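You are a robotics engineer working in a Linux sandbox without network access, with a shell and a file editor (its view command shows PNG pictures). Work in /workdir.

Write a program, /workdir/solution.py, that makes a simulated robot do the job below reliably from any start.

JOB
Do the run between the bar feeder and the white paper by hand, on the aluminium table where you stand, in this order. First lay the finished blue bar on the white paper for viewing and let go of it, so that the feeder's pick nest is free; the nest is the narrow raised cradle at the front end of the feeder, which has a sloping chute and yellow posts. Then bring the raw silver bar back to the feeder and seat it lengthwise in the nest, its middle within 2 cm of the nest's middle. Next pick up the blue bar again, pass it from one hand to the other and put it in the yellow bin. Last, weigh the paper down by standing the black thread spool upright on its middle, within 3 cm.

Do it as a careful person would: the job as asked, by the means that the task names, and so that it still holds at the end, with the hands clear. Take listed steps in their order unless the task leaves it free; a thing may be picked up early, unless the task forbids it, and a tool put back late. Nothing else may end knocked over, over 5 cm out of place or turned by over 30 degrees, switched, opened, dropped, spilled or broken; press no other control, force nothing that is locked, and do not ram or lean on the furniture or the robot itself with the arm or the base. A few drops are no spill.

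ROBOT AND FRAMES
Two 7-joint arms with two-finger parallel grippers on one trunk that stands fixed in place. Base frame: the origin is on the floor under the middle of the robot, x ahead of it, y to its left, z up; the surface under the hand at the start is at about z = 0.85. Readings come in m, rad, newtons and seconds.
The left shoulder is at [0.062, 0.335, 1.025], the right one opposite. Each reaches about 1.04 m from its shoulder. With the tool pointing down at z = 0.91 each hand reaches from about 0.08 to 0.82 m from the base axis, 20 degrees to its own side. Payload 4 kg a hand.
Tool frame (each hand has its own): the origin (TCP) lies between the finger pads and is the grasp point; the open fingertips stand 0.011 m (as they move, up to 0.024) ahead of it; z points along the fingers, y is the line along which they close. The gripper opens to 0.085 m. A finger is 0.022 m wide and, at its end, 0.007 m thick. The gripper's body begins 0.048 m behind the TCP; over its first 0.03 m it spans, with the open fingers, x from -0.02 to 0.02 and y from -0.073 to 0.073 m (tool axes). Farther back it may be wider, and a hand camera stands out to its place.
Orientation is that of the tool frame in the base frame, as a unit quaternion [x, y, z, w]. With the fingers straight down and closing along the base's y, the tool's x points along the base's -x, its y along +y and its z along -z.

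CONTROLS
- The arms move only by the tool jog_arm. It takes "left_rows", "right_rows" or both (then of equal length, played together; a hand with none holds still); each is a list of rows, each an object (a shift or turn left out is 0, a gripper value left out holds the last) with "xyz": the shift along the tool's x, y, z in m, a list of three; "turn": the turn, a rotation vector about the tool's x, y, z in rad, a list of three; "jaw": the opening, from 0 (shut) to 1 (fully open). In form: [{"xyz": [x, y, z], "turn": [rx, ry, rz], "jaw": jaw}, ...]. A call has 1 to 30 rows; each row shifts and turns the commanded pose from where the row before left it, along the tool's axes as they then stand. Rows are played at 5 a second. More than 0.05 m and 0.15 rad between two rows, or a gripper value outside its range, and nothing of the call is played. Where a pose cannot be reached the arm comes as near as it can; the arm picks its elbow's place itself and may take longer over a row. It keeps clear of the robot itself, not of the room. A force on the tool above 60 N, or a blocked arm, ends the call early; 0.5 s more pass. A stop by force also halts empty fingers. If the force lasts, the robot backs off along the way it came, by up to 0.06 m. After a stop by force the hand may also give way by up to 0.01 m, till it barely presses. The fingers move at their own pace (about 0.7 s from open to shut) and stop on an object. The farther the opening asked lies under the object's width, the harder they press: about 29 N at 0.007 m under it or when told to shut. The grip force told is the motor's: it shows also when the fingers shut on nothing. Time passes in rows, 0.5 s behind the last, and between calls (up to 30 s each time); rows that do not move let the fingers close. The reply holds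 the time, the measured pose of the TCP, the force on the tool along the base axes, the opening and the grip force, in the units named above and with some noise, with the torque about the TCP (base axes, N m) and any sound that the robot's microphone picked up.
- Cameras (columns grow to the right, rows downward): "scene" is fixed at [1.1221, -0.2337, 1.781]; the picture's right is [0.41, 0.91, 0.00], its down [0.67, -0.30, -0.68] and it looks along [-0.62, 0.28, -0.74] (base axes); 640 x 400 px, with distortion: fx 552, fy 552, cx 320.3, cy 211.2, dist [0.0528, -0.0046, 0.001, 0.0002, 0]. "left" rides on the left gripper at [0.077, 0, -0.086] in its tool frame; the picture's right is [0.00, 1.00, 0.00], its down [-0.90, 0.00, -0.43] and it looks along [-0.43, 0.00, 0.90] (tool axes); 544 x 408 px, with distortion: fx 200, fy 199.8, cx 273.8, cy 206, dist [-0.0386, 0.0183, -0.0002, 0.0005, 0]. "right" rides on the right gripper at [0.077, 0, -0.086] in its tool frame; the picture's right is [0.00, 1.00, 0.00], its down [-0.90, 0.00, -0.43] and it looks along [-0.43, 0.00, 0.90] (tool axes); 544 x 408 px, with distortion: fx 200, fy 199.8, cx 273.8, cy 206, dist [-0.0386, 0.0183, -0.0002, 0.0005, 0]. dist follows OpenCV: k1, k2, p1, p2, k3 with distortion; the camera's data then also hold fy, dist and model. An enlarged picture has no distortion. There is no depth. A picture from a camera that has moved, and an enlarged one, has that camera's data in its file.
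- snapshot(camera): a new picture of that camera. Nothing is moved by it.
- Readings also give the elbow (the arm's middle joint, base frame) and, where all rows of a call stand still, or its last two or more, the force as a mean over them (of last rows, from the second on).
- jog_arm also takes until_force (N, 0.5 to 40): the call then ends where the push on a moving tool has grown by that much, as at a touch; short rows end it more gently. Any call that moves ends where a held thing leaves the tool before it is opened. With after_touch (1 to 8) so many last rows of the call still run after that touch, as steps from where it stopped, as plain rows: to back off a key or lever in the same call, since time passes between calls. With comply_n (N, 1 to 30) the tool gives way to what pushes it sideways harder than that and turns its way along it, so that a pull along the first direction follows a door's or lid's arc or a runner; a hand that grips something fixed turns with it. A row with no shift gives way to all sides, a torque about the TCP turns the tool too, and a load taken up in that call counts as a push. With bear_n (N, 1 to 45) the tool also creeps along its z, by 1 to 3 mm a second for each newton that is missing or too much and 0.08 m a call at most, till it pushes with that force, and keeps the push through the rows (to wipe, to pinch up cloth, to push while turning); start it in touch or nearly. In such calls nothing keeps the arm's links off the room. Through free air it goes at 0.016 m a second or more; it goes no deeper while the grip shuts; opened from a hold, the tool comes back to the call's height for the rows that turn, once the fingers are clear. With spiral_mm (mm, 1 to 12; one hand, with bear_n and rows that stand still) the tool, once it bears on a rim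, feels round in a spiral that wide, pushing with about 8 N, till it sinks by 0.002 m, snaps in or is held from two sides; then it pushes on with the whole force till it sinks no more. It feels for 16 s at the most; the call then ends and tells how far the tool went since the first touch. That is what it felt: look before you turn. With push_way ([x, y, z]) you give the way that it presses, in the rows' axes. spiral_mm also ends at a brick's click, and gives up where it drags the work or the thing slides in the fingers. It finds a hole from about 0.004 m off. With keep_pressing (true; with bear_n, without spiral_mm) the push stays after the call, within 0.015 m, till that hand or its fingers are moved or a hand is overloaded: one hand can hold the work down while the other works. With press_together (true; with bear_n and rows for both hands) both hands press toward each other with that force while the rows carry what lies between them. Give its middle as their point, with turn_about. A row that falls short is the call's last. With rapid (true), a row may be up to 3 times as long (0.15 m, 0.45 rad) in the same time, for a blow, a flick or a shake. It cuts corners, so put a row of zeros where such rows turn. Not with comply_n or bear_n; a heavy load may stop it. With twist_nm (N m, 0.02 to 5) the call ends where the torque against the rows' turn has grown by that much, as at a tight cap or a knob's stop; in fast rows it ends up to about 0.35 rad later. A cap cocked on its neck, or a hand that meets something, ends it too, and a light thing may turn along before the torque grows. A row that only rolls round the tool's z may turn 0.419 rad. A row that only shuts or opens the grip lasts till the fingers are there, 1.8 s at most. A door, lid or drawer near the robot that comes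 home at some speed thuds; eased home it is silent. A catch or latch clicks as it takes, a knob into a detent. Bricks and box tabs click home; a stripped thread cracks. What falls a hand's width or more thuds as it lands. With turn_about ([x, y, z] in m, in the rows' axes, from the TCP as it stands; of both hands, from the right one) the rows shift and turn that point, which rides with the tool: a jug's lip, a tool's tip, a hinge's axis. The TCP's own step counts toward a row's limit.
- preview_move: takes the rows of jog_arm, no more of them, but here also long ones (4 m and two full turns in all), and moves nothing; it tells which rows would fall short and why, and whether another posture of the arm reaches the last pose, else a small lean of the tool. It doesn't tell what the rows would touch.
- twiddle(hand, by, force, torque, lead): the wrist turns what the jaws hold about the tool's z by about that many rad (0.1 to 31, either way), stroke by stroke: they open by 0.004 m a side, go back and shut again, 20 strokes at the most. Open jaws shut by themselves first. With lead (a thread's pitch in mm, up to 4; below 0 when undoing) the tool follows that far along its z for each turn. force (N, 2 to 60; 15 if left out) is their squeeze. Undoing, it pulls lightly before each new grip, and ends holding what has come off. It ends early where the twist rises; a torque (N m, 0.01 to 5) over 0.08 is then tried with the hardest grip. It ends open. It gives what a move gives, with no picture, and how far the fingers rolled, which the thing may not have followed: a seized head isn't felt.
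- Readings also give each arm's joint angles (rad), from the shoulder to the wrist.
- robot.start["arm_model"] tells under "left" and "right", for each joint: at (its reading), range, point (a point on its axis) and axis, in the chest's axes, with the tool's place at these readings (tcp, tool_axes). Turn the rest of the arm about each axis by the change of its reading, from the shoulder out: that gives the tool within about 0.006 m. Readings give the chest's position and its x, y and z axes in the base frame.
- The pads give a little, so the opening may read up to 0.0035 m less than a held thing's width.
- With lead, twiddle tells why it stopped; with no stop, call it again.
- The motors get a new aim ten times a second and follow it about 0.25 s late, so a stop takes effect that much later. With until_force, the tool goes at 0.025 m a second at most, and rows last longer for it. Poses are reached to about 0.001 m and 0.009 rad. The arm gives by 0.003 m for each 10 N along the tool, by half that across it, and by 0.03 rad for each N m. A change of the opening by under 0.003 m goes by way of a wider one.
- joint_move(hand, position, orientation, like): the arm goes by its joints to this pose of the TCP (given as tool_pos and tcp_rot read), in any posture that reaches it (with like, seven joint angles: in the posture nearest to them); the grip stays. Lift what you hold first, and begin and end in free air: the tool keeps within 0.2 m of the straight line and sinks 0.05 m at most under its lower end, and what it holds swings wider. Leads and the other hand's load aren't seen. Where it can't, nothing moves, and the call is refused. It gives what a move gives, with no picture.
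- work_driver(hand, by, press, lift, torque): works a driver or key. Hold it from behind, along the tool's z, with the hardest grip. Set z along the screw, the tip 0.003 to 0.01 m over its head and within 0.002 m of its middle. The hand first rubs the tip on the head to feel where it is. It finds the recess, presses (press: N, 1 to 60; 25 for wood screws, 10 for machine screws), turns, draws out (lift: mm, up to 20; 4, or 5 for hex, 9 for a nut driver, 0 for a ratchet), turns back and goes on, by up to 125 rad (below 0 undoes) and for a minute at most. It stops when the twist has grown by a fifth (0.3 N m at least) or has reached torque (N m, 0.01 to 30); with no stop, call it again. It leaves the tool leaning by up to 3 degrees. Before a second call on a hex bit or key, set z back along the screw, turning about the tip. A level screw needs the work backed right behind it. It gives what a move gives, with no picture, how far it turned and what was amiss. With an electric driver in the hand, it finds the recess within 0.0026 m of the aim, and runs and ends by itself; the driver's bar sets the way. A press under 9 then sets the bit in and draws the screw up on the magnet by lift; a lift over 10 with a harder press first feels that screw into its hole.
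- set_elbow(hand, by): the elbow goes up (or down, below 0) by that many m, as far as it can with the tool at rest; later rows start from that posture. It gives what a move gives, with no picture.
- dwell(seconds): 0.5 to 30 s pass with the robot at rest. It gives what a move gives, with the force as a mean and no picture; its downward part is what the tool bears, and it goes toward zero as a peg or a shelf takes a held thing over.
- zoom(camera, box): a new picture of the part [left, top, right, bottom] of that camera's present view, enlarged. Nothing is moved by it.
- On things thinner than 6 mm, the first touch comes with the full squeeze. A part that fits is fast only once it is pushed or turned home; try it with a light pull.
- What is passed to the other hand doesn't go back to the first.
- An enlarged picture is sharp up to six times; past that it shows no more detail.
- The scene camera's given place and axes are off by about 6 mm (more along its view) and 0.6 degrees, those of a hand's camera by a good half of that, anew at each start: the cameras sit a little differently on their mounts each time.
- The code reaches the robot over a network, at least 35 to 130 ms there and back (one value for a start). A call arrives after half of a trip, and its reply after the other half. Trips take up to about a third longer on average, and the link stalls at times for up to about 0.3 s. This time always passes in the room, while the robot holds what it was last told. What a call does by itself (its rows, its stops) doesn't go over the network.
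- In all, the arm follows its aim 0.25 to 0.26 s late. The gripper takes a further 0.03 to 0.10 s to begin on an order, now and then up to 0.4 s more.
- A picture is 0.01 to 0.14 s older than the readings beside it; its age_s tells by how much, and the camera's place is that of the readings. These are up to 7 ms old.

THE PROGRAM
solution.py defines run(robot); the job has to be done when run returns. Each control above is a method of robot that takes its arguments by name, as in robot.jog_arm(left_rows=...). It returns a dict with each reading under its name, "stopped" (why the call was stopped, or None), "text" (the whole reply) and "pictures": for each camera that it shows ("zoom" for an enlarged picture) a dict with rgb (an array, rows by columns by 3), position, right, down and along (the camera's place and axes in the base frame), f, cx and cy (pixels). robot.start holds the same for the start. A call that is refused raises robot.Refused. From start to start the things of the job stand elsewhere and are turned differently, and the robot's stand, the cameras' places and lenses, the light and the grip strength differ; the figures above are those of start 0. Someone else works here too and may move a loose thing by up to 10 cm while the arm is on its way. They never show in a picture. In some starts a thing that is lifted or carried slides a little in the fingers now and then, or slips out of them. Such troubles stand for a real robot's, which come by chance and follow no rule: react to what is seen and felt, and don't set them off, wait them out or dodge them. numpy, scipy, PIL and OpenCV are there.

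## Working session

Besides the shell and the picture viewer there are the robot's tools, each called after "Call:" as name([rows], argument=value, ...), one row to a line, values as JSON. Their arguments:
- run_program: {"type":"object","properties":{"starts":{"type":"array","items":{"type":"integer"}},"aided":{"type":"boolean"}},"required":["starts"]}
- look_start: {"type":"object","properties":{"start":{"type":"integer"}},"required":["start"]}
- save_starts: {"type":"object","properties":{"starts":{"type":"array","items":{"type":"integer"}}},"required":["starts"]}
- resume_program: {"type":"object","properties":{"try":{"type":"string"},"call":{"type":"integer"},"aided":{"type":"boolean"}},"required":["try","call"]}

Start 0 reads:
time: 0.0
left_tool_pos: [0.3213, 0.1954, 1.2344]
left_tcp_rot: [0.0, 1.0, 0.0, 0.0]
left_force: [0.0, 0.0, 0.6]
left_torque: [0.01, 0.01, -0.02]
left_opening: 0.0853
left_grip_force: 0.0
left_joint angles: [0.412, -0.009, -0.058, 1.262, 0.0, 1.89, 2.672]
left_elbow: [0.0611, 0.3385, 1.4456]
right_tool_pos: [0.3641, -0.0943, 1.2346]
right_tcp_rot: [0.0, 1.0, 0.0, 0.0]
right_force: [0.5, 0.0, 0.9]
right_torque: [-0.01, 0.02, -0.02]
right_opening: 0.0852
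right_grip_force: 0.0
right_joint angles: [0.613, 0.216, -0.063, 1.004, 0.014, 1.922, 2.473]
right_elbow: [0.1363, -0.2832, 1.4347]
chest position: [-0.0001, 0.0001, 1.0248]
chest axes: [[1.0, -0.0002, 0.0], [0.0002, 1.0, 0.0], [0.0, 0.0, 1.0]]
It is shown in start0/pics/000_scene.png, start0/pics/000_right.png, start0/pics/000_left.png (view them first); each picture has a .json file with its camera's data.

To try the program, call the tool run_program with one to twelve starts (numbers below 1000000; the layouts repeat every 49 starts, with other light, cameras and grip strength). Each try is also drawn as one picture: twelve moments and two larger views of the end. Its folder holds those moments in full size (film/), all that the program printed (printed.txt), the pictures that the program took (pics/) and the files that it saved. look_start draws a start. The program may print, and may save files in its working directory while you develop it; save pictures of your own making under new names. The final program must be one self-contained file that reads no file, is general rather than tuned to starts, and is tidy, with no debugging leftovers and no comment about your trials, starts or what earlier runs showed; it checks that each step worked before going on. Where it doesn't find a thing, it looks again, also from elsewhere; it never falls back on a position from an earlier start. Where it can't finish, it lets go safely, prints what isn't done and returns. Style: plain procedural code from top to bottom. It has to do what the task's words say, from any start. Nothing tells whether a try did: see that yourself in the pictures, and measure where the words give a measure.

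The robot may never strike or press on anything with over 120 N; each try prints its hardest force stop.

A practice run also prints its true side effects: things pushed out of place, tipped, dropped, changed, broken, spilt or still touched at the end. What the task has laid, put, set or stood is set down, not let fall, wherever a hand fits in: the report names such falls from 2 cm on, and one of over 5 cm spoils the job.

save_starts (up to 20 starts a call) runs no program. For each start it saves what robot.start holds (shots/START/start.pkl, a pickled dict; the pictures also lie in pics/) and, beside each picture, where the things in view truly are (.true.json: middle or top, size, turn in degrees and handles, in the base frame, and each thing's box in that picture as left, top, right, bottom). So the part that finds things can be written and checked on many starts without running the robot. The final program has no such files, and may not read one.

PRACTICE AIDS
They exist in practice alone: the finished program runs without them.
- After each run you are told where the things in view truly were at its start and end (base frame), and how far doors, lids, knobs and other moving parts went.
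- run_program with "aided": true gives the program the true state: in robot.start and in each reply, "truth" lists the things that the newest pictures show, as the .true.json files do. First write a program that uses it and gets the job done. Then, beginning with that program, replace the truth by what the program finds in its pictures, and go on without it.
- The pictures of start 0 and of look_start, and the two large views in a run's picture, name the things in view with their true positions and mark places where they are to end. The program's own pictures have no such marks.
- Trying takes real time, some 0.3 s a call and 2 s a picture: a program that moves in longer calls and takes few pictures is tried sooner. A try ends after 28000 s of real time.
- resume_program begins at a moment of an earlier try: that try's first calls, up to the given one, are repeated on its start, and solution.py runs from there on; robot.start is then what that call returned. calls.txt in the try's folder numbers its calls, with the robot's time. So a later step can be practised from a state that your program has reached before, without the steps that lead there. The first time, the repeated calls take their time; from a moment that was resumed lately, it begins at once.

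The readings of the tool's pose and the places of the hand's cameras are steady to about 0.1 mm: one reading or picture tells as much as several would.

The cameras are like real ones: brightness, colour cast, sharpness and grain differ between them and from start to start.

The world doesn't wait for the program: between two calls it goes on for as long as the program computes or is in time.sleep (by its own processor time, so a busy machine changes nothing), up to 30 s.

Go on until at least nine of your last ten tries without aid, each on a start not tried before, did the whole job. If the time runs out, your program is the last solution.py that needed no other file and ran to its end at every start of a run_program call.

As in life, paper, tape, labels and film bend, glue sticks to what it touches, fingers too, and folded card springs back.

```bash
cd /workdir; ls -laR . | head -50; cat start0/pics/*.json; nproc; free -g; python3 -c "import cv2, scipy, numpy; print(cv2.__version__, scipy.__version__, numpy.__version__)"; python3 --version
```

```text
.:
total 16
drwxr-xr-x  4 agent agent 4096 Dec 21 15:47 .
drwxr-xr-x 22 root  root  4096 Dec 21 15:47 ..
drwxr-xr-x  2 agent agent 4096 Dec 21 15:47 pics
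drwxr-xr-x  3 agent agent 4096 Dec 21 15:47 start0

./pics:
total 8
drwxr-xr-x 2 agent agent 4096 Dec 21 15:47 .
drwxr-xr-x 4 agent agent 4096 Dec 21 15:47 ..

./start0:
total 12
drwxr-xr-x 3 agent agent 4096 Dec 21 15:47 .
drwxr-xr-x 4 agent agent 4096 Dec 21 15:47 ..
drwxr-xr-x 2 agent agent 4096 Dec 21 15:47 pics

./start0/pics:
total 892
drwxr-xr-x 2 agent agent   4096 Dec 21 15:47 .
drwxr-xr-x 3 agent agent   4096 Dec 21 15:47 ..
-rw-r--r-- 1 agent agent    275 Jan  1  1970 000_left.json
-rw-r--r-- 1 agent agent 271386 Jan  1  1970 000_left.png
-rw-r--r-- 1 agent agent    277 Jan  1  1970 000_right.json
-rw-r--r-- 1 agent agent 286810 Jan  1  1970 000_right.png
-rw-r--r-- 1 agent agent    273 Jan  1  1970 000_scene.json
-rw-r--r-- 1 agent agent 324196 Jan  1  1970 000_scene.png
{"position": [0.2444, 0.1965, 1.3214], "right": [0.0011, 1.0, -0.001], "down": [0.9031, -0.0005, 0.4294], "along": [0.4294, -0.0013, -0.9031], "f": 200.0, "cx": 273.8, "cy": 206.0, "fy": 199.8, "dist": [-0.0386, 0.0183, -0.0002, 0.0005, 0], "model": "radial", "age_s": 0.083}{"position": [0.2879, -0.0939, 1.3193], "right": [0.0008, 1.0, -0.0013], "down": [0.9032, -0.0001, 0.4292], "along": [0.4292, -0.0015, -0.9032], "f": 200.0, "cx": 273.8, "cy": 206.0, "fy": 199.8, "dist": [-0.0386, 0.0183, -0.0002, 0.0005, 0], "model": "radial", "age_s": 0.063}{"position": [1.1221, -0.2337, 1.781], "right": [0.4085, 0.9127, 0.0], "down": [0.672, -0.3008, -0.6767], "along": [-0.6176, 0.2765, -0.7363], "f": 552.0, "cx": 320.3, "cy": 211.2, "fy": 552.0, "dist": [0.0528, -0.0046, 0.001, 0.0002, 0], "model": "radial", "age_s": 0.079}2
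               total        used        free      shared  buff/cache   available
Mem:               3           0           3           0           0           3
Swap:              0           0           0
4.12.0 1.16.1 2.3.5
Python 3.13.15
```

View /workdir/start0/pics/000_scene.png

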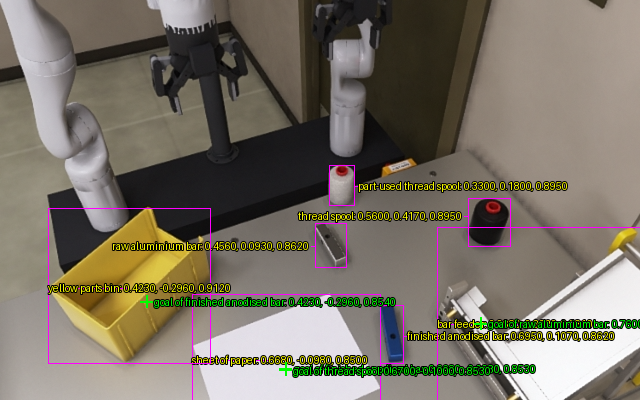

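View /workdir/start0/pics/000_right.png

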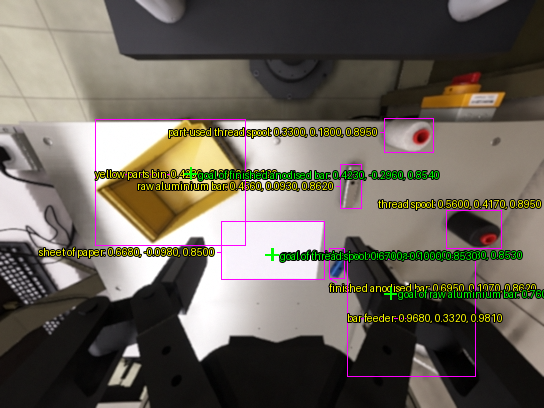

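View /workdir/start0/pics/000_left.png

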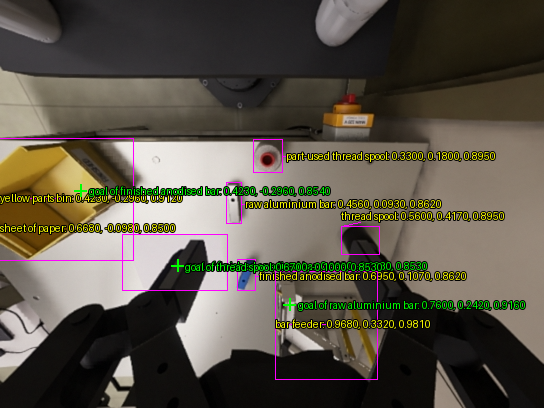

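Call:
save_starts(starts=[0,1,2,3,4,5,6,7,8,9,10,11,12,13,14,15,16,17,18,19])

```text
shots/0: start.pkl, pics/000_scene.true.json, pics/000_right.true.json, pics/000_left.true.json
shots/1: start.pkl, pics/000_scene.true.json, pics/000_right.true.json, pics/000_left.true.json
shots/2: start.pkl, pics/000_scene.true.json, pics/000_right.true.json, pics/000_left.true.json
shots/3: start.pkl, pics/000_scene.true.json, pics/000_right.true.json, pics/000_left.true.json
shots/4: start.pkl, pics/000_scene.true.json, pics/000_right.true.json, pics/000_left.true.json
shots/5: start.pkl, pics/000_scene.true.json, pics/000_right.true.json, pics/000_left.true.json
shots/6: start.pkl, pics/000_scene.true.json, pics/000_right.true.json, pics/000_left.true.json
shots/7: start.pkl, pics/000_scene.true.json, pics/000_right.true.json, pics/000_left.true.json
shots/8: start.pkl, pics/000_scene.true.json, pics/000_right.true.json, pics/000_left.true.json
shots/9: start.pkl, pics/000_scene.true.json, pics/000_right.true.json, pics/000_left.true.json
shots/10: start.pkl, pics/000_scene.true.json, pics/000_right.true.json, pics/000_left.true.json
shots/11: start.pkl, pics/000_scene.true.json, pics/000_right.true.json, pics/000_left.true.json
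shots/12: start.pkl, pics/000_scene.true.json, pics/000_right.true.json, pics/000_left.true.json
shots/13: start.pkl, pics/000_scene.true.json, pics/000_right.true.json, pics/000_left.true.json
shots/14: start.pkl, pics/000_scene.true.json, pics/000_right.true.json, pics/000_left.true.json
shots/15: start.pkl, pics/000_scene.true.json, pics/000_right.true.json, pics/000_left.true.json
shots/16: start.pkl, pics/000_scene.true.json, pics/000_right.true.json, pics/000_left.true.json
shots/17: start.pkl, pics/000_scene.true.json, pics/000_right.true.json, pics/000_left.true.json
shots/18: start.pkl, pics/000_scene.true.json, pics/000_right.true.json, pics/000_left.true.json
shots/19: start.pkl, pics/000_scene.true.json, pics/000_right.true.json, pics/000_left.true.json
```

```bash
cd /workdir; ls -R shots/0; cat shots/0/pics/000_scene.true.json; echo; python3 -c "
import pickle
d=pickle.load(open('shots/0/start.pkl','rb'))
for k,v in d.items():
    if k=='pictures':
        for c,p in v.items(): print(c,{a:(b.shape if a=='rgb' else b) for a,b in p.items()})
    else: print(k,repr(v))
"
```

```text
shots/0:
pics
start.pkl

shots/0/pics:
000_left.json
000_left.png
000_left.true.json
000_right.json
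000_right.png
000_right.true.json
000_scene.json
000_scene.png
000_scene.true.json
{"time_s": 0.0, "things": [{"name": "finished anodised bar", "centre": [0.695, 0.107, 0.862], "size": [0.025, 0.105, 0.025], "yaw": 70.0, "tilt": 0, "foot_top_z": [0.85, 0.875], "box": [380, 305, 403, 363]}, {"name": "sheet of paper", "centre": [0.668, -0.098, 0.85], "corners": [[0.775, -0.238, 0.85], [0.777, 0.041, 0.85], [0.561, 0.042, 0.85], [0.559, -0.237, 0.85]], "top_z": 0.85, "box": [192, 294, 380, 425]}, {"name": "raw aluminium bar", "centre": [0.456, 0.093, 0.862], "size": [0.025, 0.105, 0.025], "yaw": -90.0, "tilt": 0, "foot_top_z": [0.85, 0.875], "box": [315, 223, 346, 267]}, {"name": "bar feeder", "centre": [0.968, 0.332, 0.981], "size": [0.266, 0.545, 0.262], "yaw": -90.0, "tilt": 0, "foot_top_z": [0.85, 1.112], "box": [437, 227, 670, 428]}, {"name": "done bin", "top": [0.423, -0.296, 0.854], "size": [0.136, 0.221], "yaw": -148.0}, {"name": "thread spool", "centre": [0.56, 0.417, 0.895], "size": [0.071, 0.071, 0.09], "yaw": -42.0, "tilt": 0, "foot_top_z": [0.85, 0.94], "box": [468, 198, 510, 246]}, {"name": "part-used thread spool", "centre": [0.33, 0.18, 0.895], "size": [0.057, 0.057, 0.09], "yaw": -90.0, "tilt": 0, "foot_top_z": [0.85, 0.94], "box": [329, 165, 354, 205]}, {"name": "yellow parts bin", "centre": [0.423, -0.296, 0.912], "size": [0.15, 0.235, 0.125], "yaw": -148.0, "tilt": 0, "foot_top_z": [0.85, 0.975], "handles": [[0.363, -0.199, 0.915]], "box": [48, 208, 210, 363]}]}
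stopped None
text 'time: 0.0\nleft_tool_pos: [0.3213, 0.1954, 1.2344]\nleft_tcp_rot: [0.0, 1.0, 0.0, 0.0]\nleft_force: [0.0, 0.0, 0.6]\nleft_torque: [0.01, 0.01, -0.02]\nleft_opening: 0.0853\nleft_grip_force: 0.0\nleft_joint angles: [0.412, -0.009, -0.058, 1.262, 0.0, 1.89, 2.672]\nleft_elbow: [0.0611, 0.3385, 1.4456]\nright_tool_pos: [0.3641, -0.0943, 1.2346]\nright_tcp_rot: [0.0, 1.0, 0.0, 0.0]\nright_force: [0.5, 0.0, 0.9]\nright_torque: [-0.01, 0.02, -0.02]\nright_opening: 0.0852\nright_grip_force: 0.0\nright_joint angles: [0.613, 0.216, -0.063, 1.004, 0.014, 1.922, 2.473]\nright_elbow: [0.1363, -0.2832, 1.4347]\nchest position: [-0.0001, 0.0001, 1.0248]\nchest axes: [[1.0, -0.0002, 0.0], [0.0002, 1.0, 0.0], [0.0, 0.0, 1.0]]'
time 0.0
left_tool_pos [0.3213, 0.1954, 1.2344]
left_tcp_rot [0.0, 1.0, 0.0, 0.0]
left_force [0.0, 0.0, 0.6]
left_torque [0.01, 0.01, -0.02]
left_opening 0.0853
left_grip_force 0.0
left_joint angles [0.412, -0.009, -0.058, 1.262, 0.0, 1.89, 2.672]
left_elbow [0.0611, 0.3385, 1.4456]
right_tool_pos [0.3641, -0.0943, 1.2346]
right_tcp_rot [0.0, 1.0, 0.0, 0.0]
right_force [0.5, 0.0, 0.9]
right_torque [-0.01, 0.02, -0.02]
right_opening 0.0852
right_grip_force 0.0
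right_joint angles [0.613, 0.216, -0.063, 1.004, 0.014, 1.922, 2.473]
right_elbow [0.1363, -0.2832, 1.4347]
chest position [-0.0001, 0.0001, 1.0248]
chest axes [[1.0, -0.0002, 0.0], [0.0002, 1.0, 0.0], [0.0, 0.0, 1.0]]
scene {'position': array([ 1.1221, -0.2337,  1.781 ]), 'right': array([0.4085, 0.9127, 0.    ]), 'down': array([ 0.672 , -0.3008, -0.6767]), 'along': array([-0.6176,  0.2765, -0.7363]), 'f': 552.0, 'cx': 320.3, 'cy': 211.2, 'fy': 552.0, 'dist': array([ 0.0528, -0.0046,  0.001 ,  0.0002,  0.    ]), 'model': 'radial', 'age_s': 0.079, 'rgb': (400, 640, 3)}
right {'position': array([ 0.2879, -0.0939,  1.3193]), 'right': array([ 8.0e-04,  1.0e+00, -1.3e-03]), 'down': array([ 9.032e-01, -1.000e-04,  4.292e-01]), 'along': array([ 0.4292, -0.0015, -0.9032]), 'f': 200.0, 'cx': 273.8, 'cy': 206.0, 'fy': 199.8, 'dist': array([-0.0386,  0.0183, -0.0002,  0.0005,  0.    ]), 'model': 'radial', 'age_s': 0.063, 'rgb': (408, 544, 3)}
left {'position': array([0.2444, 0.1965, 1.3214]), 'right': array([ 0.0011,  1.    , -0.001 ]), 'down': array([ 9.031e-01, -5.000e-04,  4.294e-01]), 'along': array([ 0.4294, -0.0013, -0.9031]), 'f': 200.0, 'cx': 273.8, 'cy': 206.0, 'fy': 199.8, 'dist': array([-0.0386,  0.0183, -0.0002,  0.0005,  0.    ]), 'model': 'radial', 'age_s': 0.083, 'rgb': (408, 544, 3)}
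arm_model {'left': {'at': [0.41225, -0.00942, -0.0576, 1.26152, -0.00052, 1.88949, 2.6721], 'range': [[-3.05433, 3.05433], [-2.19911, 2.19911], [-3.05433, 3.05433], [0.03491, 2.53073], [-3.05433, 3.05433], [-2.04204, 2.04204], [-3.05433, 3.05433]], 'point': [[0.06, 0.33, -0.1284], [0.0622, 0.3349, 0.0], [0.0629, 0.3416, 0.2104], [0.0582, 0.3367, 0.4207], [0.2318, 0.2413, 0.486], [0.3214, 0.1956, 0.5192], [0.3213, 0.1955, 0.3518]], 'axis': [[0.0, 0.0, -1.0], [0.4006, 0.9162, 0.0], [-0.0087, 0.0038, 1.0], [0.4527, 0.8917, 0.0005], [0.8467, -0.4301, 0.3134], [0.4529, 0.8916, 0.0001], [0.0001, 0.0001, -1.0]], 'slides': [False, False, False, False, False, False, False], 'tcp': [0.3213, 0.1955, 0.2097], 'tool_axes': [[-1.0, 0.0005, -0.0001], [0.0005, 1.0, 0.0001], [0.0001, 0.0001, -1.0]]}, 'right': {'at': [0.61296, 0.21677, -0.06231, 1.00339, 0.01431, 1.92178, 2.47243], 'range': [[-3.05433, 3.05433], [-2.19911, 2.19911], [-3.05433, 3.05433], [0.03491, 2.53073], [-3.05433, 3.05433], [-2.04204, 2.04204], [-3.05433, 3.05433]], 'point': [[0.06, -0.33, -0.1284], [0.0631, -0.3344, 0.0], [0.1038, -0.3136, 0.2055], [0.1368, -0.2826, 0.411], [0.2864, -0.1562, 0.4828], [0.3643, -0.0944, 0.5192], [0.3642, -0.0943, 0.3517]], 'axis': [[0.0, 0.0, 1.0], [-0.5753, 0.8179, 0.0], [-0.1759, -0.1237, -0.9766], [-0.6239, 0.7814, 0.0134], [-0.7367, -0.5823, -0.3439], [-0.6201, 0.7845, 0.0], [0.0, 0.0, 1.0]], 'slides': [False, False, False, False, False, False, False], 'tcp': [0.3642, -0.0943, 0.2097], 'tool_axes': [[-1.0, 0.0003, 0.0], [0.0003, 1.0, 0.0], [0.0, 0.0, -1.0]]}}
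```

Call:
save_starts(starts=[20,21,22,23,24,25,26,27,28,29,30,31,32,33,34,35,36,37,38,39])

```text
shots/20: start.pkl, pics/000_scene.true.json, pics/000_right.true.json, pics/000_left.true.json
shots/21: start.pkl, pics/000_scene.true.json, pics/000_right.true.json, pics/000_left.true.json
shots/22: start.pkl, pics/000_scene.true.json, pics/000_right.true.json, pics/000_left.true.json
shots/23: start.pkl, pics/000_scene.true.json, pics/000_right.true.json, pics/000_left.true.json
shots/24: start.pkl, pics/000_scene.true.json, pics/000_right.true.json, pics/000_left.true.json
shots/25: start.pkl, pics/000_scene.true.json, pics/000_right.true.json, pics/000_left.true.json
shots/26: start.pkl, pics/000_scene.true.json, pics/000_right.true.json, pics/000_left.true.json
shots/27: start.pkl, pics/000_scene.true.json, pics/000_right.true.json, pics/000_left.true.json
shots/28: start.pkl, pics/000_scene.true.json, pics/000_right.true.json, pics/000_left.true.json
shots/29: start.pkl, pics/000_scene.true.json, pics/000_right.true.json, pics/000_left.true.json
shots/30: start.pkl, pics/000_scene.true.json, pics/000_right.true.json, pics/000_left.true.json
shots/31: start.pkl, pics/000_scene.true.json, pics/000_right.true.json, pics/000_left.true.json
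shots/32: start.pkl, pics/000_scene.true.json, pics/000_right.true.json, pics/000_left.true.json
shots/33: start.pkl, pics/000_scene.true.json, pics/000_right.true.json, pics/000_left.true.json
shots/34: start.pkl, pics/000_scene.true.json, pics/000_right.true.json, pics/000_left.true.json
shots/35: start.pkl, pics/000_scene.true.json, pics/000_right.true.json, pics/000_left.true.json
shots/36: start.pkl, pics/000_scene.true.json, pics/000_right.true.json, pics/000_left.true.json
shots/37: start.pkl, pics/000_scene.true.json, pics/000_right.true.json, pics/000_left.true.json
shots/38: start.pkl, pics/000_scene.true.json, pics/000_right.true.json, pics/000_left.true.json
shots/39: start.pkl, pics/000_scene.true.json, pics/000_right.true.json, pics/000_left.true.json
```

```bash
cd /workdir; mkdir -p dev; cat > dev/montage.py <<'E'
import sys,pickle,cv2,numpy as np
def mont(ims,cols,scale=1.0,labels=None):
    out=[]
    for i,im in enumerate(ims):
        im=cv2.resize(im,None,fx=scale,fy=scale,interpolation=cv2.INTER_AREA if scale<1 else cv2.INTER_CUBIC).copy()
        if labels: cv2.putText(im,str(labels[i]),(4,18),0,0.6,(255,0,255),2)
        out.append(im)
    h=max(i.shape[0] for i in out);w=max(i.shape[1] for i in out)
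    out=[np.pad(i,((0,h-i.shape[0]),(0,w-i.shape[1]),(0,0))) for i in out]
    while len(out)%cols: out.append(np.zeros_like(out[0]))
    return np.vstack([np.hstack(out[i:i+cols]) for i in range(0,len(out),cols)])
if __name__=='__main__':
    cam=sys.argv[1];a,b=int(sys.argv[2]),int(sys.argv[3])
    ims=[pickle.load(open(f'shots/{s}/start.pkl','rb'))['pictures'][cam]['rgb'] for s in range(a,b)]
    cv2.imwrite(sys.argv[4],mont(ims,3,1.0,list(range(a,b)))[:,:,::-1])
E
python3 dev/montage.py scene 0 12 dev/m0.png; python3 dev/montage.py scene 12 24 dev/m1.png; python3 dev/montage.py scene 24 36 dev/m2.png
python3 - <<'E'
import json,pickle
for s in range(40):
    T={}
    for c in ('scene','left','right'):
        for t in json.load(open(f'/workdir/shots/{s}/pics/000_{c}.true.json'))['things']: T[t['name']]=t
    d=pickle.load(open(f'/workdir/shots/{s}/start.pkl','rb'))
    print(s,'cam',d['pictures']['scene']['position'],d['pictures']['scene']['along'],d['left_tool_pos'],d['right_tool_pos'])
    for n,t in T.items():
        if n=='done bin':continue
        print('    ',n,t.get('centre',t.get('top')),t.get('size'),t.get('yaw'),t.get('foot_top_z'),t.get('corners',''))
    if s>8:break
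E
```

```text
0 cam [ 1.1221 -0.2337  1.781 ] [-0.6176  0.2765 -0.7363] [0.3213, 0.1954, 1.2344] [0.3641, -0.0943, 1.2346]
     finished anodised bar [0.695, 0.107, 0.862] [0.025, 0.105, 0.025] 70.0 [0.85, 0.875] 
     sheet of paper [0.668, -0.098, 0.85] None None None [[0.775, -0.238, 0.85], [0.777, 0.041, 0.85], [0.561, 0.042, 0.85], [0.559, -0.237, 0.85]]
     raw aluminium bar [0.456, 0.093, 0.862] [0.025, 0.105, 0.025] -90.0 [0.85, 0.875] 
     bar feeder [0.968, 0.332, 0.981] [0.266, 0.545, 0.262] -90.0 [0.85, 1.112] 
     thread spool [0.56, 0.417, 0.895] [0.071, 0.071, 0.09] -42.0 [0.85, 0.94] 
     part-used thread spool [0.33, 0.18, 0.895] [0.057, 0.057, 0.09] -90.0 [0.85, 0.94] 
     yellow parts bin [0.423, -0.296, 0.912] [0.15, 0.235, 0.125] -148.0 [0.85, 0.975] 
1 cam [ 1.1262 -0.7261  1.736 ] [-0.4649  0.5372 -0.7038] [0.3456, 0.1488, 1.2344] [0.3335, -0.1742, 1.2347]
     finished anodised bar [0.86, 0.033, 0.862] [0.025, 0.105, 0.025] 115.0 [0.85, 0.875] 
     sheet of paper [0.818, -0.148, 0.85] None None None [[0.925, -0.288, 0.85], [0.927, -0.009, 0.85], [0.711, -0.008, 0.85], [0.709, -0.287, 0.85]]
     raw aluminium bar [0.579, 0.006, 0.862] [0.025, 0.105, 0.025] -90.0 [0.85, 0.875] 
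     bar feeder [1.118, 0.282, 0.981] [0.266, 0.545, 0.262] -90.0 [0.85, 1.112] 
     thread spool [0.589, 0.393, 0.895] [0.071, 0.071, 0.09] -69.0 [0.85, 0.94] 
     part-used thread spool [0.539, 0.13, 0.895] [0.057, 0.057, 0.09] -90.0 [0.85, 0.94] 
2 cam [ 1.1903 -0.1265  1.923 ] [-0.5753  0.0601 -0.8157] [0.3315, 0.1776, 1.2346] [0.3452, -0.1491, 1.2344]
     finished anodised bar [0.793, -0.026, 0.863] [0.025, 0.105, 0.025] -3.0 [0.85, 0.875] 
     sheet of paper [0.668, -0.099, 0.85] None None None [[0.775, -0.239, 0.85], [0.777, 0.04, 0.85], [0.561, 0.042, 0.85], [0.559, -0.237, 0.85]]
     raw aluminium bar [0.354, -0.009, 0.862] [0.025, 0.105, 0.025] -90.0 [0.85, 0.875] 
     bar feeder [0.968, 0.332, 0.981] [0.266, 0.545, 0.262] -90.0 [0.85, 1.112] 
     thread spool [0.666, 0.363, 0.895] [0.071, 0.071, 0.09] 37.0 [0.85, 0.94] 
     part-used thread spool [0.42, 0.206, 0.895] [0.057, 0.057, 0.09] -90.0 [0.85, 0.94] 
3 cam [ 0.8218 -0.7729  1.9578] [-0.1244  0.5152 -0.848 ] [0.3519, 0.1322, 1.2347] [0.3485, -0.142, 1.2345]
     finished anodised bar [0.859, 0.141, 0.862] [0.025, 0.105, 0.025] 77.0 [0.85, 0.875] 
     sheet of paper [0.818, -0.148, 0.85] None None None [[0.925, -0.288, 0.85], [0.927, -0.009, 0.85], [0.711, -0.008, 0.85], [0.709, -0.287, 0.85]]
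     raw aluminium bar [0.619, 0.085, 0.862] [0.025, 0.105, 0.025] -90.0 [0.85, 0.875] 
     bar feeder [1.118, 0.282, 0.981] [0.266, 0.545, 0.262] -90.0 [0.85, 1.112] 
     thread spool [0.589, 0.397, 0.895] [0.071, 0.071, 0.09] 10.0 [0.85, 0.94] 
     part-used thread spool [0.57, 0.162, 0.895] [0.057, 0.057, 0.09] -90.0 [0.85, 0.94] 
4 cam [ 0.879  -0.802   1.7909] [-0.3678  0.5673 -0.7369] [0.3242, 0.1908, 1.2346] [0.3616, -0.1029, 1.2346]
     finished anodised bar [0.793, 0.236, 0.935] [0.025, 0.105, 0.025] 13.0 [0.919, 0.95] 
     sheet of paper [0.668, -0.098, 0.85] None None None [[0.775, -0.238, 0.85], [0.777, 0.041, 0.85], [0.561, 0.042, 0.85], [0.559, -0.237, 0.85]]
     raw aluminium bar [0.473, 0.003, 0.862] [0.025, 0.105, 0.025] -90.0 [0.85, 0.875] 
     bar feeder [0.968, 0.332, 0.981] [0.266, 0.545, 0.262] -90.0 [0.85, 1.112] 
     thread spool [0.47, 0.425, 0.895] [0.071, 0.071, 0.09] 49.0 [0.85, 0.94] 
     part-used thread spool [0.341, 0.18, 0.895] [0.057, 0.057, 0.09] -90.0 [0.85, 0.94] 
5 cam [ 1.1601 -0.5576  1.9346] [-0.3504  0.3927 -0.8503] [0.3441, 0.1516, 1.2343] [0.3397, -0.1617, 1.2564]
     finished anodised bar [0.889, 0.033, 0.862] [0.025, 0.105, 0.025] 107.0 [0.85, 0.875] 
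     sheet of paper [0.818, -0.148, 0.85] None None None [[0.925, -0.288, 0.85], [0.927, -0.009, 0.85], [0.711, -0.008, 0.85], [0.709, -0.287, 0.85]]
     raw aluminium bar [0.715, 0.026, 0.862] [0.025, 0.105, 0.025] -90.0 [0.85, 0.875] 
     bar feeder [1.118, 0.282, 0.981] [0.266, 0.545, 0.262] -90.0 [0.85, 1.112] 
     thread spool [0.758, 0.409, 0.895] [0.071, 0.071, 0.09] 89.0 [0.85, 0.94] 
     part-used thread spool [0.593, 0.13, 0.895] [0.057, 0.057, 0.09] -90.0 [0.85, 0.94] 
6 cam [ 1.2806 -0.1021  1.846 ] [-0.6491  0.0844 -0.756 ] [0.315, 0.2055, 1.2579] [0.346, -0.1477, 1.2345]
     finished anodised bar [0.787, 0.254, 0.936] [0.025, 0.105, 0.025] -153.0 [0.92, 0.951] 
     sheet of paper [0.668, -0.098, 0.85] None None None [[0.775, -0.238, 0.85], [0.777, 0.041, 0.85], [0.561, 0.042, 0.85], [0.559, -0.237, 0.85]]
     raw aluminium bar [0.518, 0.055, 0.862] [0.025, 0.105, 0.025] -90.0 [0.85, 0.875] 
     bar feeder [0.968, 0.332, 0.981] [0.266, 0.545, 0.262] -90.0 [0.85, 1.112] 
     thread spool [0.552, 0.429, 0.895] [0.071, 0.071, 0.09] -47.0 [0.85, 0.94] 
     part-used thread spool [0.369, 0.18, 0.895] [0.057, 0.057, 0.09] -90.0 [0.85, 0.94] 
7 cam [ 0.8675 -0.77    1.6678] [-0.317   0.6853 -0.6556] [0.3084, 0.2157, 1.2344] [0.3665, -0.0844, 1.2345]
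     finished anodised bar [0.746, 0.137, 0.863] [0.025, 0.105, 0.025] -90.0 [0.85, 0.875] 
     sheet of paper [0.668, -0.05, 0.85] None None None [[0.773, -0.192, 0.85], [0.779, 0.087, 0.85], [0.563, 0.091, 0.85], [0.558, -0.188, 0.85]]
     raw aluminium bar [0.432, 0.13, 0.862] [0.025, 0.105, 0.025] -90.0 [0.85, 0.875] 
     bar feeder [0.967, 0.382, 0.981] [0.266, 0.545, 0.262] -90.0 [0.85, 1.112] 
     thread spool [0.604, 0.255, 0.895] [0.071, 0.071, 0.09] -104.0 [0.85, 0.94] 
     part-used thread spool [0.346, 0.23, 0.895] [0.057, 0.057, 0.09] -90.0 [0.85, 0.94] 
8 cam [ 1.1973 -0.4137  1.5831] [-0.7028  0.4338 -0.5638] [0.3166, 0.2036, 1.2346] [0.3589, -0.1129, 1.2346]
     finished anodised bar [0.746, 0.179, 0.862] [0.025, 0.105, 0.025] 95.0 [0.85, 0.875] 
     sheet of paper [0.668, -0.098, 0.85] None None None [[0.775, -0.238, 0.85], [0.777, 0.041, 0.85], [0.561, 0.042, 0.85], [0.559, -0.237, 0.85]]
     raw aluminium bar [0.541, 0.107, 0.862] [0.025, 0.105, 0.025] -90.0 [0.85, 0.875] 
     bar feeder [0.968, 0.332, 0.981] [0.266, 0.545, 0.262] -90.0 [0.85, 1.112] 
     thread spool [0.506, 0.325, 0.895] [0.071, 0.071, 0.09] 40.0 [0.85, 0.94] 
     part-used thread spool [0.33, 0.18, 0.895] [0.057, 0.057, 0.09] -90.0 [0.85, 0.94] 
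     yellow parts bin [0.418, -0.322, 0.912] [0.15, 0.235, 0.125] -151.0 [0.85, 0.975] 
9 cam [1.3288 0.0872 1.7868] [-0.7154 -0.1253 -0.6874] [0.3228, 0.193, 1.2343] [0.3436, -0.1531, 1.2344]
     finished anodised bar [0.712, 0.152, 0.862] [0.025, 0.105, 0.025] 144.0 [0.85, 0.875] 
     sheet of paper [0.668, -0.098, 0.85] None None None [[0.775, -0.238, 0.85], [0.777, 0.041, 0.85], [0.561, 0.042, 0.85], [0.559, -0.237, 0.85]]
     raw aluminium bar [0.389, 0.045, 0.862] [0.025, 0.105, 0.025] -90.0 [0.85, 0.875] 
     bar feeder [0.968, 0.332, 0.981] [0.266, 0.545, 0.262] -90.0 [0.85, 1.112] 
     thread spool [0.405, 0.452, 0.895] [0.071, 0.071, 0.09] -103.0 [0.85, 0.94] 
     part-used thread spool [0.358, 0.18, 0.895] [0.057, 0.057, 0.09] -90.0 [0.85, 0.94] 
```

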